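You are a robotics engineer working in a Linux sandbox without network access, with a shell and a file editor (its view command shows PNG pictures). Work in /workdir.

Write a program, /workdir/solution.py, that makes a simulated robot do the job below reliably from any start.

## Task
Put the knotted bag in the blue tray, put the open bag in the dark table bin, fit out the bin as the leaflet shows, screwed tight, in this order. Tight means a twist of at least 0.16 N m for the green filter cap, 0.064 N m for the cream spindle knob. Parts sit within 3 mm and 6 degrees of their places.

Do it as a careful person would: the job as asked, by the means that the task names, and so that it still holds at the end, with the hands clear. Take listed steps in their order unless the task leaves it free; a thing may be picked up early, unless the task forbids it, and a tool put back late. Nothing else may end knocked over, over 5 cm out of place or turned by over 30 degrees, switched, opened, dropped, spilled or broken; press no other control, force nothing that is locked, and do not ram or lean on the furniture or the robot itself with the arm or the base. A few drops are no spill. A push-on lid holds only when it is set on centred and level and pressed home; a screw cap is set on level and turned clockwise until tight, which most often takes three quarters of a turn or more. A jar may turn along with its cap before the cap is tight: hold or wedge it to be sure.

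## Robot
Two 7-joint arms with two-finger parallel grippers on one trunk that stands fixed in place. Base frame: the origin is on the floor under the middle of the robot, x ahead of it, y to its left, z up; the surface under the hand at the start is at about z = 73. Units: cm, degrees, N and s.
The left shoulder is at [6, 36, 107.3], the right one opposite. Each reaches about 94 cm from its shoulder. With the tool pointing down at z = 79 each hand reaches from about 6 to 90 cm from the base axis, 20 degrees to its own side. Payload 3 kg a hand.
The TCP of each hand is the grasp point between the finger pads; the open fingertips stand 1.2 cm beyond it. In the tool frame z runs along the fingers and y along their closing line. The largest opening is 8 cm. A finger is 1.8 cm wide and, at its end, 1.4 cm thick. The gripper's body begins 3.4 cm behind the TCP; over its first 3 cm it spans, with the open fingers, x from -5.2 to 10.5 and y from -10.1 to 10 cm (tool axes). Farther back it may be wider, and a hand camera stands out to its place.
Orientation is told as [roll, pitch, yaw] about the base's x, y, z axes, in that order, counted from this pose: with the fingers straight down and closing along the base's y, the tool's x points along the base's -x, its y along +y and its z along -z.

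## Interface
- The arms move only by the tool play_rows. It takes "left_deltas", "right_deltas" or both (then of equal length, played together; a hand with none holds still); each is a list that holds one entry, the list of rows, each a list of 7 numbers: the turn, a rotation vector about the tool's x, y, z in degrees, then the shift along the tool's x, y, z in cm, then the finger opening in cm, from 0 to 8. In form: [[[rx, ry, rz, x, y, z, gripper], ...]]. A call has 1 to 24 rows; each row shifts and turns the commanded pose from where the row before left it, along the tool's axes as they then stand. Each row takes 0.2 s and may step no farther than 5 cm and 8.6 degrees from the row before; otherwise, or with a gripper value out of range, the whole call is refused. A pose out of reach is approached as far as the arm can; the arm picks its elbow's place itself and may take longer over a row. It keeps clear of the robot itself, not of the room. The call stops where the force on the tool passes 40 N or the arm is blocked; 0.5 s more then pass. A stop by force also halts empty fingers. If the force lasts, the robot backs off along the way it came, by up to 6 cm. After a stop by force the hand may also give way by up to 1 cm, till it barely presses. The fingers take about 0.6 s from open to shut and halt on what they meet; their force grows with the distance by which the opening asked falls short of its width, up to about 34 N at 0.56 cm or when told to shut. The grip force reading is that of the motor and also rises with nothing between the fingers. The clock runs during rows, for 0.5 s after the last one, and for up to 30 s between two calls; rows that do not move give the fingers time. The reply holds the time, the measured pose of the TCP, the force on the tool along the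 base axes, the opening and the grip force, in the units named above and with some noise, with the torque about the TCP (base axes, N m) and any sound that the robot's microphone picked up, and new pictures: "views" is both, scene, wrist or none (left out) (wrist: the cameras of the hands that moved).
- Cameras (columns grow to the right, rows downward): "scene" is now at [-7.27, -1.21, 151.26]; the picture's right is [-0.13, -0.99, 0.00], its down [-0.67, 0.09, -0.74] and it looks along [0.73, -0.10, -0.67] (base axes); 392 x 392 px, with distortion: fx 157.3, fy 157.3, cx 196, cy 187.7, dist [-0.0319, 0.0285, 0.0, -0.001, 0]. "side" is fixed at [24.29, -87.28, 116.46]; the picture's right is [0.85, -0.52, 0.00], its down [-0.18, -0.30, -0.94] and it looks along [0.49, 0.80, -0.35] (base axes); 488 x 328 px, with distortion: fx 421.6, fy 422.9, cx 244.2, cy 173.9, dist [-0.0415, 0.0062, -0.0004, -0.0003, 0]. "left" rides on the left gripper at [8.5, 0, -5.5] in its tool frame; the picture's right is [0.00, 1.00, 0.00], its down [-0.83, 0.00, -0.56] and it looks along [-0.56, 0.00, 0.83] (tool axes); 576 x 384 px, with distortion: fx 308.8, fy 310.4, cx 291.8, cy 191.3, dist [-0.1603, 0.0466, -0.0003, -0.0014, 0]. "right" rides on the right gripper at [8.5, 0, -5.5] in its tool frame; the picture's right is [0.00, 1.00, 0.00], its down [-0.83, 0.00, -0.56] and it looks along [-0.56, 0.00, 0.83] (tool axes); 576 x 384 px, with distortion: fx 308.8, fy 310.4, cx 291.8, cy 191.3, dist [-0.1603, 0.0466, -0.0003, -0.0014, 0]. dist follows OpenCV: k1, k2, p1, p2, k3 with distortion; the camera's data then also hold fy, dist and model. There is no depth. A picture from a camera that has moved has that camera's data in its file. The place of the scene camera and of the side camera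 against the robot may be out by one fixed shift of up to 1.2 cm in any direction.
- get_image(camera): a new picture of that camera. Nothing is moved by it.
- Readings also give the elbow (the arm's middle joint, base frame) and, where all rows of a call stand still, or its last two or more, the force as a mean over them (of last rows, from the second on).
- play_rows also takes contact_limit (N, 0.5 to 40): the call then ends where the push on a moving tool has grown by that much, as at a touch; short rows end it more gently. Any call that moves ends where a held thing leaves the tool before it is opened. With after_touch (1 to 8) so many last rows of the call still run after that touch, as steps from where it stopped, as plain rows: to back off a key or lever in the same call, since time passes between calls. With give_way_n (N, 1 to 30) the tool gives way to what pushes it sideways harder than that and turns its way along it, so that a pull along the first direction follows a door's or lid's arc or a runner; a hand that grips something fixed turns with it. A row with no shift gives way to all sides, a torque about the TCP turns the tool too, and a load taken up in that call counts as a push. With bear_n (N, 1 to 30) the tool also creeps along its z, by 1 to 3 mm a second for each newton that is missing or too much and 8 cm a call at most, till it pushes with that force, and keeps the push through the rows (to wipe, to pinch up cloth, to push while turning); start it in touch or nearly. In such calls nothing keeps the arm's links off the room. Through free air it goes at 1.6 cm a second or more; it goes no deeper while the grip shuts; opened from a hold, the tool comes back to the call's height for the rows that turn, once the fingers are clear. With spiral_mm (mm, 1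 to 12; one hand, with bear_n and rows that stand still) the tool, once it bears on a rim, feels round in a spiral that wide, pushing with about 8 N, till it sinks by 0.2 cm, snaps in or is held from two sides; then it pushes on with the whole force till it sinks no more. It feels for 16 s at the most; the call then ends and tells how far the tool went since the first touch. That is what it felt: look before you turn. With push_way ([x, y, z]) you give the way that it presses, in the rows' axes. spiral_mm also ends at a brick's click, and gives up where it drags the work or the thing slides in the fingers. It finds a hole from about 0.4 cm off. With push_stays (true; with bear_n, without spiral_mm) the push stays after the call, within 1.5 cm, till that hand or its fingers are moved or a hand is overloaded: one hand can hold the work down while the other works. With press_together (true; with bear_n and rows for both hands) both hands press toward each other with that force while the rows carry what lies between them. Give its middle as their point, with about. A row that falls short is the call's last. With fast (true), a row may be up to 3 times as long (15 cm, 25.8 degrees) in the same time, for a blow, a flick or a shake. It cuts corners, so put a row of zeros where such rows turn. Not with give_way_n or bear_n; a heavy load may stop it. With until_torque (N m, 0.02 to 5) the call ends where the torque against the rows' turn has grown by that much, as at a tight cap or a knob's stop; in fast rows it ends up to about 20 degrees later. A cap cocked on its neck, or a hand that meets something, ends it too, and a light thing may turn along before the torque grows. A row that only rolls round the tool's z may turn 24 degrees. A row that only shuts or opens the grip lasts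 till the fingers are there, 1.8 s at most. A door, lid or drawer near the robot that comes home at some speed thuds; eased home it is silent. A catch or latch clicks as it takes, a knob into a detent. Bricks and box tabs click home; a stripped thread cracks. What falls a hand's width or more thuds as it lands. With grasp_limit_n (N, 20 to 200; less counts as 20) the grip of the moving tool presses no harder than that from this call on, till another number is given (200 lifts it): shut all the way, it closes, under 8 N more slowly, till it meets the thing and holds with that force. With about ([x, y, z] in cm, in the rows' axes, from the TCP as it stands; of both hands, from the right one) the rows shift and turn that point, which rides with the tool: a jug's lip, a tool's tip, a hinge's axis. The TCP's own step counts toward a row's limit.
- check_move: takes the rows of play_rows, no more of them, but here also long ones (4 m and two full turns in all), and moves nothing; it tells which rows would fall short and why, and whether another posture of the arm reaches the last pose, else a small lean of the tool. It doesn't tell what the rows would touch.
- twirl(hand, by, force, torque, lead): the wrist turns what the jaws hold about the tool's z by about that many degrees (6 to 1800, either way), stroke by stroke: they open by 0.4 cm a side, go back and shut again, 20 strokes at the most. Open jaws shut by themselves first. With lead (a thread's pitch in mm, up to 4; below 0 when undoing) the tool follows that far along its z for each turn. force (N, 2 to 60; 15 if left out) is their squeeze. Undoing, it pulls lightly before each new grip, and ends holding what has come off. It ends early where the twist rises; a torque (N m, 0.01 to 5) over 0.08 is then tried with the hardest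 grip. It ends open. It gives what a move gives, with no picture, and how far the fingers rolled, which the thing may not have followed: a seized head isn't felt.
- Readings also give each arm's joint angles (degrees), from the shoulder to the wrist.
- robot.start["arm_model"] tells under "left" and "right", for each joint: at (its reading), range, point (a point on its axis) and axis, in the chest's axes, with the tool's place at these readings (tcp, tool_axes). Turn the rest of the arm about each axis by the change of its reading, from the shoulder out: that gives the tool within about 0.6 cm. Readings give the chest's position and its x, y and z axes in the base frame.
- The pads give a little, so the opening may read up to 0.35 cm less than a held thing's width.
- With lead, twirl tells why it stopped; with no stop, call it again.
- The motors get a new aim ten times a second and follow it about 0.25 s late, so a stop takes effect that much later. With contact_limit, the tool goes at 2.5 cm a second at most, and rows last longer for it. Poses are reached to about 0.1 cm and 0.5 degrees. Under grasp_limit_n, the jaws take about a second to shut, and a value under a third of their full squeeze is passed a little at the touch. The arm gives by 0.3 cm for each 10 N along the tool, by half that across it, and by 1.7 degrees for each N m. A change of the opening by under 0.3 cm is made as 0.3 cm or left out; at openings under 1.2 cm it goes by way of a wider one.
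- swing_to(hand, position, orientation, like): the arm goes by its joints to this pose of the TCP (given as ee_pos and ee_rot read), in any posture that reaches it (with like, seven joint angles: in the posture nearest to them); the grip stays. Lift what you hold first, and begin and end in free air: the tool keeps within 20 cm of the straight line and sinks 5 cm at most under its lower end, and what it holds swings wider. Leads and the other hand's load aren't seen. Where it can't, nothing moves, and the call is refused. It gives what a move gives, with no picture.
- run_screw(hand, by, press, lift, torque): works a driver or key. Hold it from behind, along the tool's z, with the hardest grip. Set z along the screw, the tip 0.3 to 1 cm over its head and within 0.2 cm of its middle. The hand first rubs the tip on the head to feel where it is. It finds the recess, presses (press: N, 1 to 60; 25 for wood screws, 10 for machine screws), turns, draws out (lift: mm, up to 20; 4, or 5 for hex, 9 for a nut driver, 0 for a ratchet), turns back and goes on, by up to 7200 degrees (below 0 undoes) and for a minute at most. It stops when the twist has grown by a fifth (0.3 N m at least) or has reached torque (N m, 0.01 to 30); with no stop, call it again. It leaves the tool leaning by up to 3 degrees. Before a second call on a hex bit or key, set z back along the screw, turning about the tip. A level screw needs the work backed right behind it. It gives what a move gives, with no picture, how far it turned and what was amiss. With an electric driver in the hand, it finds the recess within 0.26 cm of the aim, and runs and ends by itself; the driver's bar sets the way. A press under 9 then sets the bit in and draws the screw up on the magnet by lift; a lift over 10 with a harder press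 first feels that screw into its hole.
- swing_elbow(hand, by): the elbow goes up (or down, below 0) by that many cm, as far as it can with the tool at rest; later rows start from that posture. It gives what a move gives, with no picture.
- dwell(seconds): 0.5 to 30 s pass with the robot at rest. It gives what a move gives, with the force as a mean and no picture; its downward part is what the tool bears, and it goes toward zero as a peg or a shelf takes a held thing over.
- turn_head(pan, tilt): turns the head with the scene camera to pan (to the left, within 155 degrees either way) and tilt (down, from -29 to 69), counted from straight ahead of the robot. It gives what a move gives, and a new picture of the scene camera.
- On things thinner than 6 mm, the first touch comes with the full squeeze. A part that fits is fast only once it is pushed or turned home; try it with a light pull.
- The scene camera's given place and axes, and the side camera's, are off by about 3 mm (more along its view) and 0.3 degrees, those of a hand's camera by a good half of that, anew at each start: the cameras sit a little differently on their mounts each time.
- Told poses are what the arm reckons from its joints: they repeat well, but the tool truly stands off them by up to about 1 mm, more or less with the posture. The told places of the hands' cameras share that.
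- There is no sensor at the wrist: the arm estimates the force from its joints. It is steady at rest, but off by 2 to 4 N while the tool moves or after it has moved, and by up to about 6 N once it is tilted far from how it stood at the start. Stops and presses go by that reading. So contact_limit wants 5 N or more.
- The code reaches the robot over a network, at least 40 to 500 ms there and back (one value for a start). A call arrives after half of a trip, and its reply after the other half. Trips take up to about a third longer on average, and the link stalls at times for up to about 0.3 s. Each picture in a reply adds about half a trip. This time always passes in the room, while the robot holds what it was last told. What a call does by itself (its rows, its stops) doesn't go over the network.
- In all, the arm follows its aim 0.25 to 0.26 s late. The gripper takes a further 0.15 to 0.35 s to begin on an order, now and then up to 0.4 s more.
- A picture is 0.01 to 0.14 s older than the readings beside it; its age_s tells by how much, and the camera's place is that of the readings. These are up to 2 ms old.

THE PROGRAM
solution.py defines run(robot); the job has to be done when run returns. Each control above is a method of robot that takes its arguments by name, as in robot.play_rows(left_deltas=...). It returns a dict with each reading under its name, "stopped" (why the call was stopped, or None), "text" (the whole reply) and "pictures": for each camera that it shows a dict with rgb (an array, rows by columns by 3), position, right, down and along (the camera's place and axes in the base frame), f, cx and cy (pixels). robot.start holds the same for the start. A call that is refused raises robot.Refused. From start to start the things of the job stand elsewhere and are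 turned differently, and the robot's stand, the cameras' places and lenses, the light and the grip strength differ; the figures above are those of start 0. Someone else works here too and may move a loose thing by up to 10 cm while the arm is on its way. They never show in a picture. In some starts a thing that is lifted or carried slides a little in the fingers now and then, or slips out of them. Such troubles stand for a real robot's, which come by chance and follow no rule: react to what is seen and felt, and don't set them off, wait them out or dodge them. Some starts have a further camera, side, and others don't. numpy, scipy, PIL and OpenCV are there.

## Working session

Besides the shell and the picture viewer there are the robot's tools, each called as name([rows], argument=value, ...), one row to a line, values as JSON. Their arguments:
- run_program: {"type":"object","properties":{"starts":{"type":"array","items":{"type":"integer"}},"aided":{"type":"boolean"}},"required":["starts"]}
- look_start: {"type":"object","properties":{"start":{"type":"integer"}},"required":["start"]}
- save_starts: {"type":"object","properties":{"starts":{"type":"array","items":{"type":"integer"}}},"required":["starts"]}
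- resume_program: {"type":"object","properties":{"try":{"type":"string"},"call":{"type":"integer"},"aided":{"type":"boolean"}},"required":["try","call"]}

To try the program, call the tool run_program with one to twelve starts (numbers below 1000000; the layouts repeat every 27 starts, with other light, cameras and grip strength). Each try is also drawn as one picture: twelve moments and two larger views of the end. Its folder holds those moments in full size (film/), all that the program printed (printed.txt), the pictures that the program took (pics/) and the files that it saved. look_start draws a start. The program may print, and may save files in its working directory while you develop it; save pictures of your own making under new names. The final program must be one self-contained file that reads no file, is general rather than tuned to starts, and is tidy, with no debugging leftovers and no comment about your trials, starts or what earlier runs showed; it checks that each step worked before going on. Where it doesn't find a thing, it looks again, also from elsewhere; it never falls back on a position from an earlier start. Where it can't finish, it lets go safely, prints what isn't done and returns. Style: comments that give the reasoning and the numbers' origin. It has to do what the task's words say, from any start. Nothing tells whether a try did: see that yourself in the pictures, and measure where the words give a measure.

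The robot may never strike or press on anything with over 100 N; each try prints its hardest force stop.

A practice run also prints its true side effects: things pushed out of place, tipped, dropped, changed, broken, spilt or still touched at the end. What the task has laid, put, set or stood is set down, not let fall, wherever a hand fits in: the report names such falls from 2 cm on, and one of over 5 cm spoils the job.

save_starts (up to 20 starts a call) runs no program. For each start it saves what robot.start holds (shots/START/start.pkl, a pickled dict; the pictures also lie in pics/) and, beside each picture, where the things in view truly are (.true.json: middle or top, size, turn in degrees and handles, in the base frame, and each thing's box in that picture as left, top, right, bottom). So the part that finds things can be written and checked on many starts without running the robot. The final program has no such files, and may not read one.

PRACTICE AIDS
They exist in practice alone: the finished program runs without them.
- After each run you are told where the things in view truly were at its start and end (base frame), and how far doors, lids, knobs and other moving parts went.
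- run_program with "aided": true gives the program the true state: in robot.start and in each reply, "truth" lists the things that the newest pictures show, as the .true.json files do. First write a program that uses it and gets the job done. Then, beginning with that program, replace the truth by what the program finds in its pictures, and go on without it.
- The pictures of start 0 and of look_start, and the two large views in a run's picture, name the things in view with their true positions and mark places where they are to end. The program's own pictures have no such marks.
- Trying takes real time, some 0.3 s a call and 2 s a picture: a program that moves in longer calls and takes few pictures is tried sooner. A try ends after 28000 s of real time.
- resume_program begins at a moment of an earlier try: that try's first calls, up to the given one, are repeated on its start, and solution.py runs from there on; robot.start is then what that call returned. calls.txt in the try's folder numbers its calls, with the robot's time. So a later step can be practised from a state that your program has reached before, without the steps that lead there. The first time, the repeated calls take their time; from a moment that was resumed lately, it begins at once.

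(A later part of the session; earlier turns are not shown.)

```bash
cd /workdir && cat src/30_vision.py src/40_scene.py
```

```text
# -------------------------------------------------------------------- seeing

class View:
    """One picture of a hand camera, with the hand's pose at that moment."""

    def __init__(self, picture, arm):
        left, _, right = np.linalg.svd(np.array([picture["right"], picture["down"], picture["along"]], float))
        self.axes = (left @ right).T
        self.eye = arm.pos + arm.axes @ arm.mount
        self.focal = np.array([picture["f"], picture.get("fy", picture["f"])])
        self.centre = np.array([picture["cx"], picture["cy"]])
        self.dist = np.asarray(picture.get("dist", np.zeros(5)), float)
        self.tool_pos, self.tool_axes, self.width = arm.pos, arm.axes, arm.width
        self.image = cv2.GaussianBlur(np.asarray(picture["rgb"], np.float32), (0, 0), 0.7)
        self.size = np.array(self.image.shape[1::-1])
        self.board_hue = arm.board_hue
        self.in_hand = []       # the held part, once it is known how it lies in the fingers
        self._likeness = {}

    def project(self, points):
        local = (points - self.eye) @ self.axes
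        depth = np.maximum(local[..., 2], 1e-2)
        x, y = local[..., 0] / depth, local[..., 1] / depth
        r2 = np.minimum(x * x + y * y, 3.0)     # beyond the picture's corners the lens model means nothing
        k1, k2, p1, p2, k3 = self.dist
        radial = 1 + r2 * (k1 + r2 * (k2 + r2 * k3))
        bent = np.stack([x * radial + 2 * p1 * x * y + p2 * (r2 + 2 * x * x),
                         y * radial + p1 * (r2 + 2 * y * y) + 2 * p2 * x * y], axis=-1)
        return bent * self.focal + self.centre

    def in_frame(self, pixels):
        return ((pixels > 3) & (pixels < self.size - 4)).all(axis=-1)

    def behind_fingers(self, points):
        local, eye = (points - self.tool_pos) @ self.tool_axes, (self.eye - self.tool_pos) @ self.tool_axes
        hidden = np.zeros(points.shape[:-1], bool)
        for x in (-0.9, -0.3, 0.3, 0.9):        # cuts through the 1.8 cm wide fingers
            share = (eye[0] - x) / np.maximum(eye[0] - local[..., 0], 1e-3)
            out = np.abs(eye[1] + share * (local[..., 1] - eye[1])) - self.width / 2
            z = eye[2] + share * (local[..., 2] - eye[2])
            hidden |= (share < 1.02) & (z < 1.1) & (out > -0.15) & (out < 1.6 + np.clip(-0.4 - z, 0, 1.3))
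        return hidden

    def shows(self, points, blockers):
        """Which of the points are in the picture and hidden neither by a finger nor by a blocker."""
        visible = self.in_frame(self.project(points)) & ~self.behind_fingers(points)
        for thing in (*blockers, *self.in_hand):
            local = (points[visible] - thing.pos) @ thing.axes
            visible[visible] = ~thing.kind.hides(local, (self.eye - thing.pos) @ thing.axes, swell=0.08)
        return visible

    def sample(self, image, pixels):
        pixels = pixels.astype(np.float32)
        return cv2.remap(image, pixels[..., 0], pixels[..., 1], cv2.INTER_LINEAR, borderMode=cv2.BORDER_REPLICATE)

    def tones(self):
        """Log brightness and the two log colour ratios, each less that of the board around there."""
        logs = np.log(cv2.GaussianBlur(self.image, (0, 0), 0.8) + 6.0)
        hues = np.float32(logs[..., 1:2] - logs[..., ::2] - self.board_hue)
        brightness, board = logs.mean(axis=2), np.float32(np.abs(hues).max(axis=2) < 0.02) + 1e-3
        level = cv2.GaussianBlur(board * brightness, (0, 0), 30) / cv2.GaussianBlur(board, (0, 0), 30)
        return np.dstack([brightness - level, hues])

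    def likeness(self, colour):
        """For each pixel, 1 where it has that colour, falling to 0 outside the colour's ranges."""
        if colour not in self._likeness:
            low, high = np.array(COLOURS[colour], np.float32).T
            excess = np.maximum(np.maximum(low - self.tones, self.tones - high), 0) / np.float32([0.08, 0.02, 0.03])
            self._likeness[colour] = np.exp(-0.5 * (excess ** 2).sum(axis=2))
        return self._likeness[colour]

    def colour_match(self, kind, feet, axes, blockers=()):
        """For each of many places of a thing: how well its colours show there, less how much of
        them shows just around it; and the share of it that is in view."""
        points, normals, areas, colours = kind.paint
        points = feet[:, None] + points @ axes.T
        # Pale and straw faces are much like the board, and the drum's black walls mirror it.
        weights = areas * np.where(np.isin(colours, ("pale", "straw", "black")), 0.1, 1.0)
        weights = weights * np.maximum((unit(self.eye - points) * (normals @ axes.T)).sum(axis=2) - 0.1, 0)
        if len(feet) == 1:
            weights[0, kind.hides(kind.paint[0], (self.eye - feet[0]) @ axes)] = 0
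        seen, pixels = weights * self.shows(points, blockers), self.project(points)
        match = np.zeros_like(seen)
        for colour in set(colours):
            match[:, colours == colour] = self.sample(self.likeness(colour), pixels[:, colours == colour])
        score = (match * seen).sum(axis=1) / (seen.sum(axis=1) + 1e-6)

        points, before, after = kind.surround
        points = feet[:, None] + points @ axes.T
        sight = self.eye - points
        around = (sight * (before @ axes.T)).sum(axis=2) * (sight * (after @ axes.T)).sum(axis=2) < 0
        spill = self.sample(self.likeness(kind.colour), self.project(points))
        score -= 0.6 * (spill * around).sum(axis=1) / (around.sum(axis=1) + 1e-6)
        return score, seen.sum(axis=1) / (weights.sum(axis=1) + 1e-6)

    def likely_places(self, kind, axes, feet):
        """Where on a grid of places for its foot the colours suggest such a thing, as (score, foot)."""
        own = kind.paint[0][kind.paint[3] == kind.colour]
        trial = sum(self.sample(self.likeness(kind.colour), self.project(feet + axes @ point))
                    for point in own[::len(own) // 5]) > 1.5
        scores = np.zeros(trial.shape)
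        if trial.any():
            score, share = self.colour_match(kind, feet[trial], axes)
            scores[trial] = score * np.minimum(share / 0.6, 1)
        peaks = (scores == maximum_filter(scores, 7)) & (scores > 0.3)
        return list(zip(scores[peaks], feet[peaks]))

    def edge_profiles(self, points, directions, reach):
        """Pixels and normals of model edges, and the picture's contrast across each, in half pixels."""
        pixels = self.project(points)
        along = unit(self.project(points + 0.01 * directions) - pixels)
        normals = along[:, ::-1] * [-1, 1]
        across = pixels[:, None] + np.arange(-reach - 0.5, reach + 0.6, 0.5)[:, None] * normals[:, None]
        colours = sum(self.sample(self.image, across + k * along[:, None]) for k in (-1.2, 0, 1.2)) / 3
        return pixels, normals, np.linalg.norm(colours[:, 2:] - colours[:, :-2], axis=2)


SHIFT_X, SHIFT_Y, SHIFT_Z, TURN_X, TURN_Y, TURN_Z = np.diag([1.0, 1.0, 1.0] + [np.pi / 180] * 3)


def fit_edges(views, edges_of, pos, axes, freedom, sweep=2):
    """Move a model (pos, axes) until its edges lie on those of the pictures.

    edges_of(view, pos, axes) gives the edges that show. Each row of freedom is a way in which the
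    model may be off, as shift and turn, by about the most to be expected. The first sweep of
    them are tried all through on a grid, then all are refined by least squares.
    Returns the pose and the share of the model's edges that were found.
    """
    freedom = np.array(freedom)
    total, found = np.zeros(len(freedom)), 0.0
    for reach, span in ((None, 1.0), (None, 0.25), (3, 0), (2, 0), (2, 0)):
        slopes, profiles = [], []
        for view in views:
            points, directions = edges_of(view, pos, axes)
            if len(points) < 4:
                continue
            pixels, normals, profile = view.edge_profiles(points, directions, reach or 40)
            nudged = points + 0.01 * (freedom[:, None, :3] + np.cross(freedom[:, None, 3:], points - pos))
            slopes.append(100 * ((view.project(nudged) - pixels) * normals).sum(axis=2).T)
            profiles.append(profile)
        if sum(map(len, slopes)) < 15:
            return pos, axes, 0.0
        slopes, profiles = np.vstack(slopes), np.vstack(profiles)
        rows, middle = np.arange(len(slopes)), profiles.shape[1] // 2
        if reach is None:
            counts = np.clip(span * np.abs(slopes[:, :sweep]).mean(axis=0), 2, 20 if sweep < 3 else 9).astype(int)
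            grid = np.array(list(itertools.product(*(np.linspace(-span, span, 2 * n + 1) for n in counts))))
            strength = profiles / (profiles + 8.0)      # so that a few glaring edges don't outvote the rest
            mesh = np.linalg.norm(span * np.abs(slopes[:, :sweep]).mean(axis=0) / counts)
            strength = maximum_filter(strength, (1, int(2 * mesh) | 1))     # lest the grid step over an edge
            index = np.clip(np.rint(2 * grid @ slopes[:, :sweep].T).astype(int) + middle, 0, 2 * middle)
            step = np.zeros(len(freedom))
            step[:sweep] = grid[(strength[rows, index].mean(axis=1) - 0.01 * (grid ** 2).sum(axis=1)).argmax()]
        else:
            peak = np.clip(profiles.argmax(axis=1), 1, 2 * middle - 1)
            before, top, after = (profiles[rows, peak + k] for k in (-1, 0, 1))
            clear = (top >= before) & (top >= after) & (top > 2.5)
            offset = (peak - middle + clear * 0.5 * (after - before) / np.maximum(2 * top - before - after, 1e-6)) / 2
            step = np.zeros(len(freedom))
            for _ in range(6):
                miss = offset - slopes @ step
                weights = clear * top / (top + 4.0) / (1 + (miss / (0.4 * reach)) ** 2) ** 2
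                step = np.linalg.solve(slopes.T @ (slopes * weights[:, None]) + 4 * np.eye(len(step)),
                                       slopes.T @ (weights * offset) - 4 * total * (np.arange(len(step)) >= sweep))
            found = np.mean(clear & (np.abs(miss) < 1.0))
        total += step
        move = step @ freedom
        pos, axes = pos + move[:3], Rotation.from_rotvec(move[3:]).as_matrix() @ axes
    return pos, axes, found


def edges_of_kind(kind, blockers):
    """An edges_of for fit_edges: the edges of that kind of thing which neither it nor a blocker hides."""
    def edges_of(view, pos, axes):
        eye = (view.eye - pos) @ axes
        points, directions = kind.edges(eye)
        keep = ~kind.hides(points, eye)
        points, directions = pos + points[keep] @ axes.T, directions[keep] @ axes.T
        keep = view.shows(points, blockers)
        return points[keep], directions[keep]
    return edges_of


def fit_load(arm, view):
    """How the held part lies in the fingers now: its foot and its axis in the tool's frame.

    It may have slid down or along the pads, tipped about the closing line, or sagged a little.
    """
    load, (x, y, _) = arm.load, arm.axes.T
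    sag, tip = (np.radians(1) * np.r_[np.cross(line, load.pos - arm.pos), line] for line in (x, y))
    freedom = [SHIFT_Z, np.r_[0.8 * x, 0, 0, 0], 12 * tip, 0.5 * sag]
    foot, axes, found = fit_edges([view], edges_of_kind(load.kind, ()), load.pos - 0.5 * UP, load.axes, freedom, sweep=3)
    if found < 0.4:
        return arm.held_pos, arm.held_axis
    if angle_between(axes, load.axes) > 4:
        return (foot - arm.pos) @ arm.axes, axes[:, 2] @ arm.axes
    # Less of a tilt is noise. Sideways, up to 2 mm, this picture is no better than those before the grip.
    shift = load.placed(foot, axes).middle - load.middle
    shift[:2] -= 0.5 * np.clip(shift[:2], -0.2, 0.2)
    return arm.held_pos + shift @ arm.axes, arm.held_axis


def edges_of_fingertips(view, pos, axes):
    """The edges of the fingertips' faces toward the camera: black pad, white finger behind it."""
    points, directions = [], []
    lines = (((0.93, -0.45), (0.93, 0.8)), ((1.42, -0.45), (1.42, 0.8)), ((0.15, 0.91), (1.3, 0.91)),
             ((0.15, -0.55), (0.8, -0.55)))
    for side, (a, b) in itertools.product((-1, 1), lines):
        a, b = (np.array([0.9, side * (view.width / 2 + y), z]) for y, z in (a, b))
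        points.append(np.linspace(a, b, 12))
        directions.append(np.tile(unit(b - a), (12, 1)))
    return pos + np.vstack(points) @ axes.T, np.vstack(directions) @ axes.T


def calibrate_camera(arm):
    """Learn how the camera sits on the hand, from the fingertips, and how it renders the board."""
    view = arm.look()
    freedom = [np.r_[view.axes[:, k] * most, 0, 0, 0] for k, most in enumerate((0.5, 0.5, 0.8))]
    seems, _, found = fit_edges([view], edges_of_fingertips, arm.pos, arm.axes, freedom, sweep=3)
    arm.mount = arm.mount + (arm.pos - seems) @ arm.axes
    # The board's is the commonest colour in the middle of the table.
    middle = np.array([(x, y, BOARD_Z) for x in np.arange(60, 89, 1.5) for y in np.arange(-36, 37, 1.5)])
    hues = view.sample(view.tones, view.project(middle[view.shows(middle, ())])[None])[0, :, 1:]
    alike = np.abs(hues[:, None] - hues).max(axis=2) < 0.025
    arm.board_hue = arm.board_hue + np.median(hues[alike[alike.sum(axis=1).argmax()]], axis=0)
    return found


# ------------------------------------------------------------ what is where

Fit = collections.namedtuple("Fit", "merit pos axes")


class Scene:
    """All things of the job, and the ways to find them in pictures."""

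    def __init__(self):
        self.bin, self.tray = Thing(BIN), Thing(TRAY)
        self.knotted_bag = Thing(KNOTTED_BAG, self.tray, (0, 0, 0.4))
        self.open_bag = Thing(OPEN_BAG, self.bin, (0, 0, 1.6))
        self.ring = Thing(RING, self.bin, (0, 0, 13.8))
        self.lid = Thing(LID, self.ring, (0, 0, 1.5))
        # In the order of the task and the leaflet; of two alike, the far one comes first.
        self.parts = [self.knotted_bag, self.open_bag, self.ring, self.lid,
                      Thing(FILTER, self.lid, (0, 0, 2.6)), Thing(CAP, self.lid, (0, 0, 2.6)),
                      *(Thing(ROLL, self.bin, (*spindle, 1.6)) for spindle in SPINDLES[::-1]),
                      *(Thing(KNOB, self.bin, (*spindle, 8.03)) for spindle in SPINDLES[::-1]),
                      Thing(BRUSH, self.bin, (*BRUSH_SOCKET, 1.6)), Thing(BOTTLE, self.bin, (*BOTTLE_SOCKET, 1.6))]
        # In the order of search: the large ones first, since they hide and resemble the small ones.
        self.things = [self.bin, self.tray, *sorted(self.parts, key=lambda part: -part.kind.radius * part.kind.height)]

    def besides(self, *left_out):
        """The things whose place is known, but for these."""
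        return [thing for thing in self.things if thing.pos is not None and thing not in left_out]

    def others_if(self, thing, pos, axes):
        """The other things as they would stand with this one at that pose: what rests on it goes along."""
        spin = axes @ thing.axes.T
        return [other.placed(pos + spin @ (other.pos - thing.pos), spin @ other.axes) if other.rides_on(thing)
                else other for other in self.besides(thing)]

    def move(self, thing, pos, axes):
        """Give a thing a new pose. A stack moves as one."""
        if thing.seated and thing.kind not in BAGS:
            thing, pos, axes = thing.base, thing.base.pos + pos - thing.pos, thing.base.axes
        for other, moved in zip(self.besides(thing), self.others_if(thing, pos, axes)):
            other.pos, other.axes = moved.pos, moved.axes
        thing.pos, thing.axes = pos, axes

    def colour_score(self, thing, views, pos, axes):
        """How well the thing's colours show at that pose, and how much of it is in view."""
        others = self.others_if(thing, pos, axes)
        scores, shares = np.hstack([view.colour_match(thing.kind, pos[None], axes, others) for view in views])
        # The less of it shows, the nearer the score is to an undecided one.
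        return (scores @ shares + 0.05) / (shares.sum() + 0.1), shares.max()

    def fit(self, thing, views, pos, axes, within, height=0.0, tilt=0.0):
        """The best pose near this one. A merit over 0 speaks for the thing being there."""
        freedom = [within * SHIFT_X, within * SHIFT_Y]
        middle = axes[:, 2] * thing.kind.height / 2
        about_middle = [np.r_[np.cross(middle, spin[3:]), spin[3:]] for spin in (TURN_X, TURN_Y, TURN_Z)]
        if thing.kind.slab or abs(axes[2, 2]) < 0.7:
            freedom.append((6 if thing.kind.slab else 14) * within * about_middle[2])
        sweep = len(freedom)
        freedom += [height * SHIFT_Z] * (height > 0) + [tilt * spin for spin in about_middle[:2]] * (tilt > 0)
        edges_of = edges_of_kind(thing.kind, self.others_if(thing, pos, axes))
        pos, axes, found = fit_edges(views, edges_of, pos, axes, freedom, sweep)
        colour, _ = self.colour_score(thing, views, pos, axes)
        # Bags are creased, so few of their edges lie where the model has them.
        found += 0.25 * (thing.kind in BAGS)
        return Fit(min(colour + found - 1.0, 2 * (colour - 0.45), 3 * (found - 0.35)), pos, axes)

    def guesses(self, thing, views, fallen=False, near=None):
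        """Poses at which the colours suggest the thing, the likeliest first.

        They are standing ones or, if it may have fallen, any at rest; all over the table or near a spot.
        """
        kind = thing.kind
        yaws = {BIN: range(-60, 61, 15), TRAY: range(-45, 45, 15)}.get(kind, [0])
        rests = [(turn(UP, yaw), kind.height / 2) for yaw in yaws]
        if fallen and kind.height > 0.6 * kind.radius:
            rests += [(turn(UP, yaw) @ turn((0, 1, 0), 90), kind.radius)
                      for yaw in range(0, 180 if kind in REVERSIBLE else 360, 20)]
        if fallen and kind in (RING, LID, CAP, KNOB):
            rests.append((turn((0, 1, 0), 180), kind.height / 2))
        step = 1.0 if kind.radius > 3 else 0.5
        spans = (WORK_X, WORK_Y) if near is None else [(middle - 7.0, middle + 7.0) for middle in near[:2]]
        floor = np.dstack(np.meshgrid(*(np.arange(*span, step) for span in spans), [BOARD_Z]))
        others = [other for other in self.besides(thing) if not other.rides_on(thing)]
        if fallen:
            stack = [other for other in others if other.base is self.bin]
            others = [other for other in others if other not in stack]
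            wide = [other for other in stack if other.kind.radius > 3]
            floor[..., 2] = grey_opening(floor_under(floor, wide), 3)      # nothing comes to rest on a spindle
        found = [(score, foot, axes) for axes, height in rests for view in views for score, foot
                 in view.likely_places(kind, axes, floor + height * UP - axes[:, 2] * kind.height / 2)]
        scored = []
        for _, foot, axes in sorted(found, key=lambda guess: -guess[0]):
            middle = (foot + axes[:, 2] * kind.height / 2) * [1, 1, 0] + BOARD_Z * UP
            if (len(scored) < 40 and not any(axes is old[2] and np.linalg.norm(foot - old[1]) < 1.5 for old in scored)
                    and gaps(middle, others) > 0.5 * min(kind.radius, kind.height / 2)):
                scored.append((self.colour_score(thing, views, foot, axes)[0], foot, axes))
        return [(foot, axes) for score, foot, axes in sorted(scored, key=lambda guess: -guess[0]) if score > 0.3]

    def search(self, thing, views, to_beat=0.0):
        """Look all over the table for a thing that stands on it. False if it isn't seen."""
        fits = [self.fit(thing, views, *guess, 0.7 + 0.15 * thing.kind.radius)
                for guess in self.guesses(thing, views)[:3]]
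        best = max(fits, key=lambda fit: fit.merit, default=None)
        if best is None or best.merit <= to_beat:
            return False
        thing.rests_on = None
        self.move(thing, best.pos, best.axes)
        return True

    def make_out(self, part, views, near=None):
        """The ways in which a part may lie that has perhaps fallen, the likeliest first."""
        fits, tried = [], collections.Counter()
        for foot, axes in self.guesses(part, views, True, near):
            tried[round(axes[2, 2])] += 1       # a few of each: upright, on its side, upside down
            if tried[round(axes[2, 2])] <= (3 if round(axes[2, 2]) else 6):
                fits += [self.fit(part, views, foot + drop * UP, axes, 1.0, height=0.5, tilt=8.0)
                         for drop in (0.0, TABLE_Z - BOARD_Z)]      # on the board or beside it
        return sorted(fits, key=lambda fit: -fit.merit)

    def follow(self, thing, views, within=1.0, **freedom):
        """Pin a thing down near where it was, or else where it plainly is now. False if it isn't seen."""
        fit = self.fit(thing, views, thing.pos, thing.axes, within, **freedom)
        if fit.merit < 0.2 and thing.rests_on is None and self.search(thing, views, max(fit.merit + 0.15, 0.1)):
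            return True
        if fit.merit > -0.1:
            self.move(thing, fit.pos, fit.axes)
        return fit.merit > -0.1

    def find_in_seat(self, part, views):
        """See whether a part is in its seat."""
        bag = part.kind in BAGS
        fit = self.fit(part, views, part.home, np.eye(3), 2.0 if bag else 0.5, height=0.5)
        if fit.merit < 0 or np.linalg.norm((fit.pos - part.home) * [1, 1, 0.6]) > (2.5 if bag else 0.5):
            return False
        part.pos, part.axes, part.rests_on = np.r_[fit.pos[:2], part.home[2]] if bag else part.home, np.eye(3), part.host
        return True

    def find_in_bin(self, views):
        """See whether the knotted bag stands in the drum: its tuft shows over the rim."""
        bag, pos = self.knotted_bag, self.bin.at(0, 0, 1.6)
        tuft = pos + UP * (bag.kind.height - 1.0)
        green = [view.sample(view.likeness("green"), view.project(tuft[None, None])) > 0.5
                 for view in views if view.shows(tuft[None], ())]
        if green and np.mean(green) > 0.6:
            bag.pos, bag.axes, bag.rests_on = pos, np.eye(3), self.bin
            return True
        return False
```

```bash
cd /workdir && cat src/50_plan.py
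```

```text
# ------------------------------------------------------------------ planning

YAW_STEP = 5.0


def fingertip_drop(pitch):
    """How far the lowest corner of a fingertip lies under the TCP."""
    return 0.95 * np.cos(np.radians(pitch)) + 0.9 * abs(np.sin(np.radians(pitch)))


def grip_pose(kind, foot, axis, yaw, pitch, side=0):
    """The tool's pose for gripping a standing part; side tells which wall a wall grip takes."""
    axes = swing(UP, axis) @ tool_axes(yaw, pitch)
    return foot + (kind.grip + fingertip_drop(pitch)) * axis + side * kind.grip_radius * axes[..., 1], axes


def risk(arm, pos, axes, opening, things, touched):
    """For each of many poses: 0 where the arm has plenty of room and reach, 1 or more where it has
    hardly any, infinite where it won't do. The fingers may meet the touched things."""
    spare = arm.spare_reach(pos, axes)
    risks, reached = np.full(spare.shape, np.inf), spare >= 0
    pos, axes = pos[reached], axes[reached]
    fingers, body = (pos[:, None] + points @ axes.transpose(0, 2, 1) for points in hand_points(round(opening, 1)))
    margins = np.array([0.2 + 0.7 * spare[reached],
                        1.5 * (gaps(fingers, [thing for thing in things if thing not in touched]).min(axis=1) - 0.1),
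                        gaps(body, things, board=True).min(axis=1) - 0.3,
                        gaps(arm.links(pos, axes), things, board=True).min(axis=1) - LINK_RADIUS - 0.3])
    risks[reached] = np.where(margins < 0, np.inf, np.exp(-np.abs(margins) / 0.5)).sum(axis=0)
    return risks


def yaws_of(arm):
    return np.arange(-170.0, 171.0, YAW_STEP) - 60.0 * arm.outward


def seat_risks(scene, arm, part, pitch, side=0):
    """The risk, for each yaw, of holding the part in its seat and opening the jaws there."""
    # The fingers reach into the drum or pass closely over what lies under the part.
    touched = [thing for thing in scene.besides(part)
               if thing is part.host or thing.pos[2] + thing.kind.height < part.home[2] + part.kind.grip]
    poses = grip_pose(part.kind, part.home, UP, yaws_of(arm), pitch, side)
    return risk(arm, *poses, part.kind.widths[1] + 0.8, scene.besides(part), touched)


def longest_stroke(arm, risks):
    """The first and the last yaw of the longest clockwise turn that stays well in the clear."""
    runs = [[yaw for yaw, _ in run] for clear, run in itertools.groupby(zip(yaws_of(arm), risks), lambda x: x[1] < 0.5)
            if clear]
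    run = max(runs, key=len, default=[0.0])
    middle, half = np.mean(run), min(np.ptp(run) / 2, 70.0)
    return middle + half, middle - half


# pos and axes: the tool's pose in the part's frame; pitch and yaw: the tool's at the seat.
Grip = collections.namedtuple("Grip", "cost arm opening pos axes pitch yaw")


def cheapest(plans):
    return min((plan for plan in plans if plan and np.isfinite(plan[0])), key=lambda plan: plan[0], default=None)


def plan_grip(scene, arm, part):
    """The best way for this arm to take a standing part and set it in its seat, or None.

    The parts are round, so the yaw may differ between taking and setting; the pitch may not.
    """
    kind, yaws, grips = part.kind, yaws_of(arm), []
    turning = 0.0006 * np.abs(yaws[:, None] - yaws) + 0.0003 * np.abs(yaws[:, None] - arm.angles(arm.axes)[0])
    for pitch, side in itertools.product(range(-40, 31, 5), (-1, 1) if kind.grip_radius else (0,)):
        put = seat_risks(scene, arm, part, pitch, side)
        if kind in THREADS:
            first, last = longest_stroke(arm, put)
            put = np.where((np.abs(yaws - first + 1) < YAW_STEP / 2) & (first > last), 40.0 / (first - last + 1), np.inf)
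        if put.min() > 4:
            continue
        pos, axes = grip_pose(kind, part.pos, part.axes[:, 2], yaws, pitch, side)
        for spare in (2.6, 1.2):
            opening = kind.widths[1] + spare
            pick = risk(arm, pos, axes, opening, scene.besides(), [part, part.rests_on, part.base])
            costs = pick[:, None] + put + turning + 0.006 * abs(pitch) + 0.1 * (2.6 - spare)
            i, j = np.unravel_index(costs.argmin(), costs.shape)
            grips.append(Grip(costs[i, j], arm, opening, (pos[i] - part.pos) @ part.axes, part.axes.T @ axes[i],
                              pitch, yaws[j]))
    return cheapest(grips)


def plan_set_down(scene, arm, part, foot, axis):
    """Where on the board to leave a part that is held so (in the tool's frame): (cost, pos, axes) or None.

    Best is upright. The hand can't lean far enough for half a turn at once, so second best is on
    its side, in a way that lets the next grip stand it up.
    """
    kind, others, plans = part.kind, scene.besides(part), []
    spots = np.array([(x, y, BOARD_Z) for x in np.arange(*FREE_X, 3.0) for y in np.arange(*FREE_Y, 3.0)])
    space = gaps(spots, others) - max(kind.radius, kind.height / 2)
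    worth = np.minimum(space, 7.0) - 0.15 * np.linalg.norm(spots - arm.shoulder, axis=1)
    spots = spots[[i for i in np.argsort(-worth) if space[i] > 1.0][:6]]
    body = foot + kind.hull @ swing(UP, axis).T
    opening, yaws = kind.widths[1] + 0.8, yaws_of(arm)[::4]
    upright = -np.degrees(np.arctan2(-axis[0], -axis[2]))
    # Let go with its edge on the board, a part rights itself from half the lean that would topple it.
    slack = 0.5 * np.degrees(np.arctan(2 * kind.radius / kind.height))
    awkward = 0.002 * np.tile(np.abs(yaws), len(spots))
    for rest, cost, next_pitch in ((0, 0.0, None), (90, 4.0, 45), (-90, 4.5, -28),
                                   (180, 0.0, None) if kind in REVERSIBLE else (180, 9.0, 45)):
        for short in (0, -8, 8) if cost else np.linspace(-slack, slack, 5):
            pitch = (upright + rest + short + 180) % 360 - 180
            if not (-50 < pitch < 62 and len(spots)):
                continue
            axes = np.tile(tool_axes(yaws, pitch), (len(spots), 1, 1))
            pos = np.repeat(spots, len(yaws), axis=0) - axes @ body.mean(axis=0) * [1, 1, 0]
            height = max(-(body @ axes[0, 2]).min(), fingertip_drop(pitch) + 0.1)
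            # Where the leaning hand would meet the board first, the part is let go a few mm early.
            early = max(0.7 - (hand_points(round(opening, 1))[1] @ axes[0, 2]).min() - height, 0.0)
            if early < 1.3:
                risks = risk(arm, pos + (height + early) * UP, axes, opening, others, ()) + awkward
                if next_pitch:
                    risks += 0.5 * risk(arm, pos + (height + 0.5) * UP, tool_axes(np.tile(yaws, len(spots)), next_pitch),
                                        opening, others, ())
                best = risks.argmin()
                plans.append((cost + 0.04 * abs(short) + 1.5 * early + risks[best], pos[best] + (height + early) * UP,
                              axes[best]))
    return cheapest(plans)


def plan_rescue(scene, arm, part):
    """A grip on a part that lies over or is hemmed in, from which it can be set down better; or None."""
    kind, grips = part.kind, []
    ends = [(part.pos, part.axes[:, 2])] + [(part.at(0, 0, kind.height), -part.axes[:, 2])] * (kind in REVERSIBLE)
    floor = (part.pos + kind.hull @ part.axes.T)[:, 2].min()
    for (foot, axis), pitch, side in itertools.product(ends, (-45, -38, -30, -15, 0, 20, 38, 46, 52, 58),
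                                                       (-1, 1) if kind.grip_radius else (0,)):
        # The closing line has to be level and square to the part's axis.
        bearing = np.degrees(np.arctan2(axis[1], axis[0]))
        for yaws in [yaws_of(arm)] if abs(axis[2]) > 0.97 else [[bearing], [bearing + 180]]:
            axes = tool_axes(yaws, pitch)
            pos = foot + (kind.grip + 1.3) * axis + side * kind.grip_radius * axes[..., 1]
            pos[:, 2] = np.maximum(pos[:, 2], floor + fingertip_drop(pitch) + 0.3)
            risks = np.array([risk(arm, pos, axes, kind.widths[1] + spare, scene.besides(part), ()) - 0.1 * spare
                              for spare in (2.0, 0.8)])
            wide, best = np.unravel_index(risks.argmin(), risks.shape)
            pos, axes = pos[best], axes[best]
            if np.isfinite(risks.min()) and (put := plan_set_down(scene, arm, part, (foot - pos) @ axes, axis @ axes)):
                grips.append(Grip(risks.min() + put[0], arm, kind.widths[1] + (2.0, 0.8)[wide],
                                  (pos - part.pos) @ part.axes, part.axes.T @ axes, None, None))
    return cheapest(grips)


def plan_drag(scene, arm, lid):
    """The cost, where to press on the lid (from its foot), the way to draw it and the tool's axes; or None."""
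    toward, lengths, drags = unit((arm.shoulder - lid.pos) * [1, 1, 0]), np.arange(0.0, 6.1, 1.5), []
    for veer, pitch in itertools.product((-40, -20, 0, 20, 40), range(-35, 31, 5)):
        way = turn(UP, veer) @ toward
        track = lid.pos + lengths[:, None] * way
        space = gaps(track, scene.besides(lid))
        track = track[np.minimum.accumulate(space) >= min(lid.kind.radius + 0.2, space[0])]
        # The tips' lowest edge presses 5.2 cm from the middle: over the lid's foot, lest it tip.
        axes = tool_axes(yaws_of(arm), pitch)
        spots, worst = 5.2 * way + 1.3 * UP - axes @ [-0.9 * np.sign(pitch), 0, 0.95], 0.0
        for length, foot in zip(lengths, track):
            worst = np.maximum(worst, risk(arm, foot + spots, axes, 0.0, scene.besides(), [lid]))
            best = worst.argmin()
            if length and np.isfinite(worst[best]):
                cost = worst[best] + 0.006 * abs(pitch) - 0.15 * length * (way @ toward)
                drags.append((cost, spots[best], length * way, axes[best]))
    return cheapest(drags)


def crossing_height(scene, arm, goal, margin=2.0):
    """The least height of the TCP at which hand, load and forearm pass over everything to the goal."""
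    own = np.vstack(hand_points(round(arm.opening, 1)))
    if arm.held is not None:
        own = np.vstack([own, arm.held_pos + arm.held.kind.hull @ swing(UP, arm.held_axis).T])
    height = -np.inf
    for pos, axes in [(arm.pos, arm.axes)] + arm.path((arm.pos, arm.axes), goal, 2.0):
        for points, size in ((pos + own @ axes.T, 0.0), (arm.links(pos, axes), LINK_RADIUS)):
            aside, above = aside_and_above(points, scene.besides())
            height = max(height, pos[2] + size + margin - above[aside < size + margin].min())
    return height
```

```bash
cd /workdir && cat src/60_job.py
```

```text
# ------------------------------------------------------------------- the job

ATTEMPTS = 5


class Job:
    def __init__(self, robot):
        self.scene = Scene()
        self.arms = [Arm(robot, "left"), Arm(robot, "right")]
        self.arm = self.arms[0]     # the one at work

    # ---- getting about

    def travel(self, arm, pos, axes):
        """Up as far as is needed, across, and down to the pose."""
        height = max(crossing_height(self.scene, arm, (pos, axes)), min(arm.pos[2], pos[2]))
        corners = [(np.r_[end[:2], height], turned) for end, turned in ((arm.pos, arm.axes), (pos, axes))
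                   if height > end[2] + 0.2]
        arm.move(*corners, (pos, axes), step=2.5 if arm.held else 3.5)

    def descend(self, pos, axes):
        """Go the last stretch slowly, ready to stop."""
        arm = self.arm
        if not arm.play(arm.path((arm.pos, arm.axes), (pos, axes), 0.5), contact_limit=8.0):
            raise Trouble(f"the {arm.side} hand met something on its way down")

    def park(self, arm):
        place = np.array([45.0, 47.0 * arm.outward, 105.0])
        if np.linalg.norm(arm.pos - place) > 3:
            self.travel(arm, place, tool_axes(0))

    def use(self, arm):
        """Let this arm work, with the other one out of its way."""
        self.park(next(other for other in self.arms if other is not arm))
        self.arm = arm

    # ---- finding things

    def look(self, arm):
        """Take a picture, and notice in it whether a held part has slid in the fingers."""
        view = arm.look()
        if arm.held and arm.held.kind not in BAGS:
            arm.held_pos, arm.held_axis = fit_load(arm, view)
        view.in_hand = [arm.load] if arm.held else []
        return view

    def lookouts(self):
        """Bring both cameras to one place after another high over the board, and yield their views."""
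        for x, aside, z, pitch in ((62, 22, 116, 15), (68, 33, 112, 8), (56, 16, 108, 5), (52, 42, 112, 10)):
            middle = 0.0 if self.scene.bin.pos is None else np.clip(self.scene.bin.pos[1] - 5.5, -12, 12)
            # The hand that has farther to go inward waits for the other to make room.
            for arm in sorted(self.arms, key=lambda arm: (arm.pos[1] - middle) * arm.outward):
                axes = tool_axes(0, pitch)
                arm.opening = arm.opening if arm.held else 8.0
                self.travel(arm, np.array([x, middle + aside * arm.outward, z]) - axes @ CAMERA_MOUNT, axes)
                if not arm.board_hue.any():
                    calibrate_camera(arm)
            yield [self.look(arm) for arm in self.arms]

    def survey(self, wanted, views=()):
        """Find things from above, from two places and more if need be; then look closely for the rest."""
        views, missing = list(views), list(wanted)
        for count, pair in enumerate(self.lookouts()):
            views += pair
            if count and not (missing := [thing for thing in missing if not self.find(thing, views)]):
                break
        for thing in missing:
            if thing.host is None or self.arm.held:
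                raise Trouble(f"the {thing.name} is not to be seen")
            self.hunt(thing, views, [] if thing.pos is None else [thing.middle])
        return views

    def find(self, thing, views):
        """Find a thing in these views, where it was or standing elsewhere."""
        scene = self.scene
        if thing is scene.knotted_bag and scene.bin.pos is not None and scene.find_in_bin(views):
            return True
        return scene.search(thing, views) if thing.pos is None else scene.follow(thing, views)

    def close_views(self, spot, least_height):
        """Two pictures of a spot from different sides, as near as the room allows."""
        scene, views = self.scene, []
        self.use(self.arms[int(spot[1] < scene.bin.pos[1] + 2.0)])
        arm = self.arm
        arm.opening = 8.0
        yaws, heights, pitches = (grid.ravel() for grid in np.meshgrid(
            yaws_of(arm)[::3], least_height + np.arange(0.0, 20.0, 4.0), (-10.0, 10.0)))
        axes = tool_axes(yaws, pitches)
        # The spot is to lie 22 degrees off the tool's axis: in the picture and clear of the fingers.
        sight = axes @ [-0.37, 0.0, 0.93]
        eyes = spot + sight * ((heights + 5.5) / sight[:, 2])[:, None]
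        pos = eyes - axes @ CAMERA_MOUNT
        blocked = gaps(np.linspace(spot + 1.5 * UP, eyes, 12), scene.besides()).min(axis=0) < 0
        costs = (risk(arm, pos - 2.0 * UP, axes, 8.0, scene.besides(), ()) + 0.05 * heights + 3.0 * blocked
                 + np.where(arm.spare_reach(pos, axes) < 0.5, np.inf, 0.0))
        for _ in range(2):
            best = (costs + 0.002 * np.abs(yaws - arm.angles(arm.axes)[0])).argmin()
            if np.isfinite(costs[best]):
                self.travel(arm, pos[best], axes[best])
                views.append(arm.look())
                costs = costs + 2.0 * (np.cos(np.radians(yaws - yaws[best])) > 0.3)
        return views

    def hunt(self, part, views, spots):
        """Find a part that may have fallen: go and look where these views suggest it, and at these spots."""
        scene, kind, visited, best = self.scene, part.kind, [], Fit(0.1, None, np.eye(3))
        part.pos = part.rests_on = None
        due = all(earlier.seated for earlier in scene.parts[:scene.parts.index(part)])
        suspects = [(fit.merit, part.placed(fit.pos, fit.axes).middle) for fit in scene.make_out(part, views)]
        for _, spot in sorted(suspects + [(0.25, spot) for spot in spots], key=lambda suspect: -suspect[0]):
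            if best.merit < 0.35 and len(visited) < 5 and all(np.linalg.norm(spot - other) > 4.0 for other in visited):
                visited.append(spot)
                if close := self.close_views(spot, max(kind.height, 2 * kind.radius, 5.0) + 4.0):
                    if due and np.linalg.norm(spot - part.home) < 10.0 and scene.find_in_seat(part, close):
                        return
                    best = max([best, *scene.make_out(part, close, spot)], key=lambda fit: fit.merit)
        if best.pos is None:
            raise Trouble(f"the {part.name} is not to be seen")
        part.pos, part.axes, part.askew = best.pos, best.axes, True

    def notice_changes(self, view, *known):
        """Find the loose things anew that are in this view no longer where they were."""
        for thing in self.scene.besides(*known):
            if thing.rests_on is None and not thing.askew:
                score, share = self.scene.colour_score(thing, [view], thing.pos, thing.axes)
                if share > 0.7 and score < 0.3 and not self.find(thing, [view]):
                    raise Trouble(f"the {thing.name} is no longer where it was")

    # ---- taking a part

    def arms_for(self, part):
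        """Both arms, first the one on the side of the bin where the part and its seat are."""
        on_left = part.pos[1] + part.home[1] > 2 * self.scene.bin.pos[1]
        return self.arms if on_left else self.arms[::-1]

    def choose_grip(self, part):
        """A grip that takes the part to its seat, else one from which it can be set down better."""
        planners = [plan_grip] * bool(part.tilt < 35) + [plan_rescue]
        return next((grip for planner, arm in itertools.product(planners, self.arms_for(part))
                     if (grip := planner(self.scene, arm, part))), None)

    def pin_down(self, part, views):
        """See exactly where the part is. True if that is about where it was thought to be."""
        scene, before = self.scene, part.placed(part.pos, part.axes)
        if part is scene.knotted_bag and part.rests_on is scene.bin:
            seen = scene.follow(scene.bin, views[-1:]) and scene.find_in_bin(views[:1])
        else:
            freedom = {"height": 0.5, "tilt": 6.0} if part.askew else {"height": 0.15}
            seen = scene.follow(part, views[-1:], **freedom)
            if seen and len(views) > 1 and np.linalg.norm(part.pos - before.pos) < 0.7:
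                scene.follow(part, views, 0.4, **freedom)
        if not seen:
            raise Trouble(f"the {part.name} is no longer where it was")
        return np.linalg.norm(part.middle - before.middle) < 1.0 and angle_between(part.axes, before.axes) < 10

    def draw_nearer(self, lid, spot, way, axes):
        """Slide the lid toward the robot with the fingertips on its near side."""
        arm = self.arm
        arm.opening = 8.0
        self.travel(arm, lid.pos + spot + 12.0 * UP, axes)
        if self.pin_down(lid, [arm.look()]):
            arm.opening = 0.0
            self.descend(lid.pos + spot + 0.8 * UP, axes)
            if not arm.feel(-1.6 * UP):
                raise Trouble(f"the fingertips do not meet the {lid.name}")
            arm.shift(-7.0 * GIVE * UP)
            arm.shift(way, step=0.5)
            arm.shift((2.0 + 7.0 * GIVE) * UP)
            lid.pos = lid.pos + way

    def come_down_on(self, part, grip):
        """Bring the open jaws round the part, looking twice on the way. False if it has moved meanwhile."""
        arm, kind = self.arm, part.kind

        def pose(lift):
            way = part.axes[:, 2] if part.tilt < 35 else UP
            return part.at(*grip.pos) + min(lift, 4.0) * way + max(lift - 4.0, 0.0) * UP, part.axes @ grip.axes

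        arm.opening = 8.0
        self.travel(arm, *pose(max(8.0, BOARD_Z + 13.0 - pose(0.0)[0][2])))
        views = [arm.look()]
        if not self.pin_down(part, views):
            return False
        self.notice_changes(views[0], part)
        arm.opening = grip.opening
        self.descend(*pose(1.0 + (kind.height - kind.grip if part.tilt < 35 else kind.radius + 1.3)))
        if not self.pin_down(part, views + [arm.look()]):
            return False
        self.descend(*pose(0.0))
        arm.settle(*pose(0.0), within=0.08)
        return True

    def take(self, part):
        """Grip the part. Returns the grip."""
        scene, kind = self.scene, part.kind
        for _ in range(8):
            grip = self.choose_grip(part)
            hard = kind is LID and part.tilt < 4 and (grip is None or grip.cost > 0.8)
            if hard and (drag := plan_drag(scene, self.arms_for(part)[0], part)):
                self.use(self.arms_for(part)[0])
                self.draw_nearer(part, *drag[1:])
                continue
            if grip is None:
                raise Trouble(f"no grip on the {part.name} is free and in reach")
            self.use(grip.arm)
            if self.come_down_on(part, grip):
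                break
        else:
            raise Trouble(f"the {part.name} is never where it was last seen")
        arm = self.arm
        arm.jaws(0.0)
        if not kind.widths[0] < arm.width < kind.widths[1]:
            raise Trouble(f"the jaws closed to {arm.width:.1f} cm on the {part.name}")
        # The jaws centre the part and set it square between them.
        arm.held, arm.held_pos = part, (part.pos - arm.pos) @ arm.axes
        arm.held_pos[1] = -grip.pos @ grip.axes[:, 1]
        arm.held_axis = unit(part.axes[:, 2] @ arm.axes * [1, 0, 1])
        if not part.seated:
            part.pos = part.rests_on = None
        return grip

    # ---- setting a part down

    def let_go(self, by=1.0):
        self.arm.held = None
        self.arm.jaws(min(self.arm.width + by, 8.0))

    def set_aside(self):
        """Set the held part on a free spot of the board, upright if the grip allows it."""
        arm, part = self.arm, self.arm.held
        self.look(arm)
        plan = plan_set_down(self.scene, arm, part, arm.held_pos, arm.held_axis)
        if plan is None:
            raise Trouble(f"there is no room to set the {part.name} down")
        self.travel(arm, plan[1] + 3.0 * UP, plan[2])
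        arm.feel(-3.4 * UP)
        load = arm.load
        self.let_go()
        part.pos, part.axes = load.pos, load.axes
        arm.move((arm.pos + (part.kind.radius + 4.0) * UP, arm.axes), step=1.5)
        # It drops onto the face that is nearest to level.
        axis = load.axes[:, 2]
        axis = unit(axis * [1, 1, 0]) if abs(axis[2]) < 0.7 else UP if axis[2] > 0 or part.kind in REVERSIBLE else -UP
        height = part.kind.height / 2
        part.pos = np.r_[load.middle[:2], BOARD_Z + (height if axis[2] else part.kind.radius)] - height * axis
        part.axes, part.askew = swing(UP, axis), bool(axis[2] < 1)

    def sight_seat(self, yaw):
        """Hover with the part short of its seat and then over it, and pin the seat down.

        Returns how far above the seat the rim is on which the part would land if it missed.
        """
        scene, arm, part = self.scene, self.arm, self.arm.held
        kind, host = part.kind, part.host
        stack = [thing for thing in scene.besides() if thing.base is host.base]
        rim = floor_under(part.home, stack, kind.radius) - part.home[2]
        # Set back from the camera, the part doesn't hide the seat; one held by its wall is aside anyway.
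        back = min(kind.radius, 3.0) * tool_axes(yaw)[:, 0]
        pos, axes = arm.pose_for(part.home + (rim + 4.0) * UP - 1.3 * back, yaw)
        if kind.grip_radius or risk(arm, pos[None], axes[None], arm.width, scene.besides(), ())[0] > 0.6:
            back = 0.0
        for _ in range(4):
            before, views = part.home, []
            for offset in ((rim + 5.0) * UP - back, (rim + 1.2) * UP):
                pose = arm.pose_for(part.home + offset, yaw)
                if views:
                    self.descend(*pose)
                else:
                    self.travel(arm, *pose)
                views.append(self.look(arm))
                if not scene.follow(host, views, 1.0 / len(views), height=0.15) and not self.find(host.base, views[-1:]):
                    self.survey([host.base])
                    break
                if np.linalg.norm(part.home - before) > 1.5:
                    break
            else:
                return rim
        raise Trouble(f"the {host.name} is never where it was last seen")

    def insert(self, yaw):
        """Lower the part into its seat. Where it lands on the rim, try again a little to each side.

        The seats have about a millimetre of play, and the bin would slide if the part were rubbed about on it.
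        """
        arm, part = self.arm, self.arm.held
        rim = self.sight_seat(yaw)
        tries = np.vstack([lathe((radius, rim + 0.35), np.linspace(0, 2 * np.pi, count, endpoint=False))
                           for radius, count in ((0.0, 1), (0.11, 6), (0.22, 11))])
        for offset in tries:
            arm.settle(*arm.pose_for(part.home + offset, yaw))
            arm.feel(-(rim + 1.0) * UP)
            if arm.load.pos[2] - part.home[2] < rim - 0.3:
                arm.feel(-(arm.load.pos[2] - part.home[2] + 1.4) * UP, limit=22.0 if part.kind in (RING, LID) else 12.0)
                if arm.load.pos[2] - part.home[2] < 0.3:
                    return
            arm.shift((part.home[2] + offset[2] - arm.load.pos[2]) * UP, step=0.5)
        raise Trouble(f"the {part.name} does not go into its seat")

    def lower_bag(self, yaw):
        arm, bag = self.arm, self.arm.held
        if bag.kind is KNOTTED_BAG:
            rim = self.sight_seat(yaw)
            arm.feel(-(rim + 2.2) * UP)
            if abs(arm.load.pos[2] - bag.home[2]) > 2.0:
                raise Trouble(f"the {bag.name} does not reach the floor of the {bag.host.name}")
            return
        # The open bag hangs a little toward the pinch. The fingers widen upward, so at the end the
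        # pinch goes inward to pass the rim; the film yields.
        side = np.sign(arm.held_pos[1])
        arm.held_pos[1] = 4.4 * side
        self.sight_seat(yaw)
        for pinch, height in ((4.4, 4.5), (3.0, 0.2)):
            arm.held_pos[1] = pinch * side
            self.descend(*arm.pose_for(bag.home + height * UP, yaw))

    # ---- screwing

    def stroke(self, part, by, press, shut=True, pieces=1):
        """Turn the hand clockwise about the part's axis. Returns the torque read after each piece of the way."""
        arm, thread, torques = self.arm, THREADS[part.kind], []
        options = {"bear_n": press, "push_way": [float(v) for v in -arm.axes[2]]} if press else {}
        if shut and not arm.held:
            arm.jaws(0.0, thread.squeeze)
            if not part.kind.widths[0] < arm.width < part.kind.widths[1]:
                raise Trouble(f"the jaws closed to {arm.width:.1f} cm on the {part.name}")
            arm.held = part
        angles = np.linspace(0, by / pieces, int(by / pieces / 8.0) + 2)[1:]
        for piece in range(pieces):
            lever = (arm.pos - part.pos) * [1, 1, 0]
            poses = [(arm.pos - lever + turn(UP, -a) @ lever, turn(UP, -a) @ arm.axes) for a in angles]
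            rest = [(arm.pos, arm.axes)] * (3 if press and not piece else 0)     # time for the push to build up
            if not arm.play(rest + poses, **options):
                raise Trouble(f"the hand was stopped while turning the {part.name} ({arm.stopped})")
            torques.append(arm.torque[2])
        if press:
            arm.shift(press * GIVE * UP)
        return torques

    def screw(self, part, pitch):
        """Run the part down its thread, stroke by stroke, until it bears the twist that the task asks."""
        arm, thread = self.arm, THREADS[part.kind]
        first, last = longest_stroke(arm, seat_risks(self.scene, arm, part, pitch))
        self.scene.move(part, arm.load.pos, np.eye(3))      # the fingers know its place better than the camera

        def go_back(yaw):
            arm.held, arm.opening = None, part.kind.widths[1] + 0.7
            arm.play([(arm.pos, arm.axes)] + arm.path((arm.pos, arm.axes), grip_pose(part.kind, part.home, UP, yaw, pitch), 1.0))

        go_back(first)
        while part.turned < thread.length + 720 and first > last:
            # A light push starts the thread.
            self.stroke(part, first - last, thread.press if part.kind is CAP or part.turned < 120 else 0.0)
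            part.turned += first - last
            go_back(first)
            if part.turned > thread.length:
                # The torque reading has an offset that changes with the posture, so the same slow turn
                # is made with open and with shut jaws. The pads slip over the part in jerks; the peaks count.
                way = min(first - last, 30.0)
                idle = self.stroke(part, way, 0.0, shut=False, pieces=6)
                go_back(first)
                loaded = self.stroke(part, way, thread.press * (part.kind is CAP), pieces=6)
                part.turned += way
                if np.mean(np.sort(loaded)[-3:] - np.sort(idle)[-3:]) > thread.twist + 0.1:
                    return
                go_back(first)
        part.turned = 0.0
        raise Trouble(f"the {part.name} does not get tight")

    # ---- the steps

    def fit(self, part):
        """Bring one part to its seat, fasten it, and see that it is there."""
        scene, screwed = self.scene, part.kind in THREADS
        if part.seated and not screwed:
            return
        for _ in range(4):
            grip = self.take(part)
            if grip.yaw is not None:
                break
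            self.set_aside()
        else:
            raise Trouble(f"the {part.name} can't be stood up")
        arm = self.arm
        if part.kind in BAGS:
            self.lower_bag(grip.yaw)
        elif not part.seated:
            self.insert(grip.yaw)
        part.pos, part.axes, part.rests_on = part.home, np.eye(3), part.host
        if screwed:
            self.screw(part, grip.pitch)
        self.let_go(by=4.0 if part.kind is KNOTTED_BAG else 1.0)
        arm.shift(4.0 * UP)
        arm.opening = 8.0
        arm.move((arm.pos + 4.0 * UP, arm.axes))
        views = [arm.look()]
        scene.follow(part.host, views, 0.6)
        if not scene.find_in_seat(part, views):
            raise Trouble(f"the {part.name} does not show in its place")

    def free_hand(self):
        """Get the working hand empty and clear, without dropping anything."""
        arm = self.arm
        if arm.held and not arm.held.seated:
            return self.set_aside()
        if arm.force[2] > 8.0:
            arm.shift(arm.force[2] * GIVE * UP)
        self.let_go()
        arm.shift(np.clip(104.0 - arm.pos[2], 0.0, 10.0) * UP, step=1.5)

    def recover(self, part):
        """After a trouble, find out anew where everything is."""
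        scene = self.scene
        self.free_hand()
        under_hand = np.r_[self.arm.pos[:2], floor_under(self.arm.pos, scene.besides())]
        spot = under_hand if part.pos is None else part.middle
        views = self.survey([thing for thing in scene.things if thing is not part and not thing.seated])
        if not (part is scene.knotted_bag and scene.find_in_bin(views)):
            self.hunt(part, views, [spot, part.home])

    def run(self):
        """Do the steps in order. Returns the parts that are not done."""
        parts = self.scene.parts
        try:
            self.survey(self.scene.things)
        except Trouble as trouble:
            print(f"Cannot begin: {trouble}.")
            return parts
        for index, part in enumerate(parts):
            for attempt in range(ATTEMPTS):
                try:
                    if attempt:
                        self.recover(part)
                    self.fit(part)
                    break
                except Trouble as trouble:
                    print(f"Trouble with the {part.name}: {trouble}.")
            else:
                return parts[index:]
        return []

    def withdraw(self):
        try:
            if self.arm.held:
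                self.free_hand()
            for arm in self.arms:
                self.park(arm)
        except Trouble as trouble:
            print(f"Could not withdraw: {trouble}.")


def run(robot):
    job = Job(robot)
    left_over = job.run()
    job.withdraw()
    print("Not done: " + ", ".join(part.name for part in left_over) if left_over else "All parts are in place.")
```

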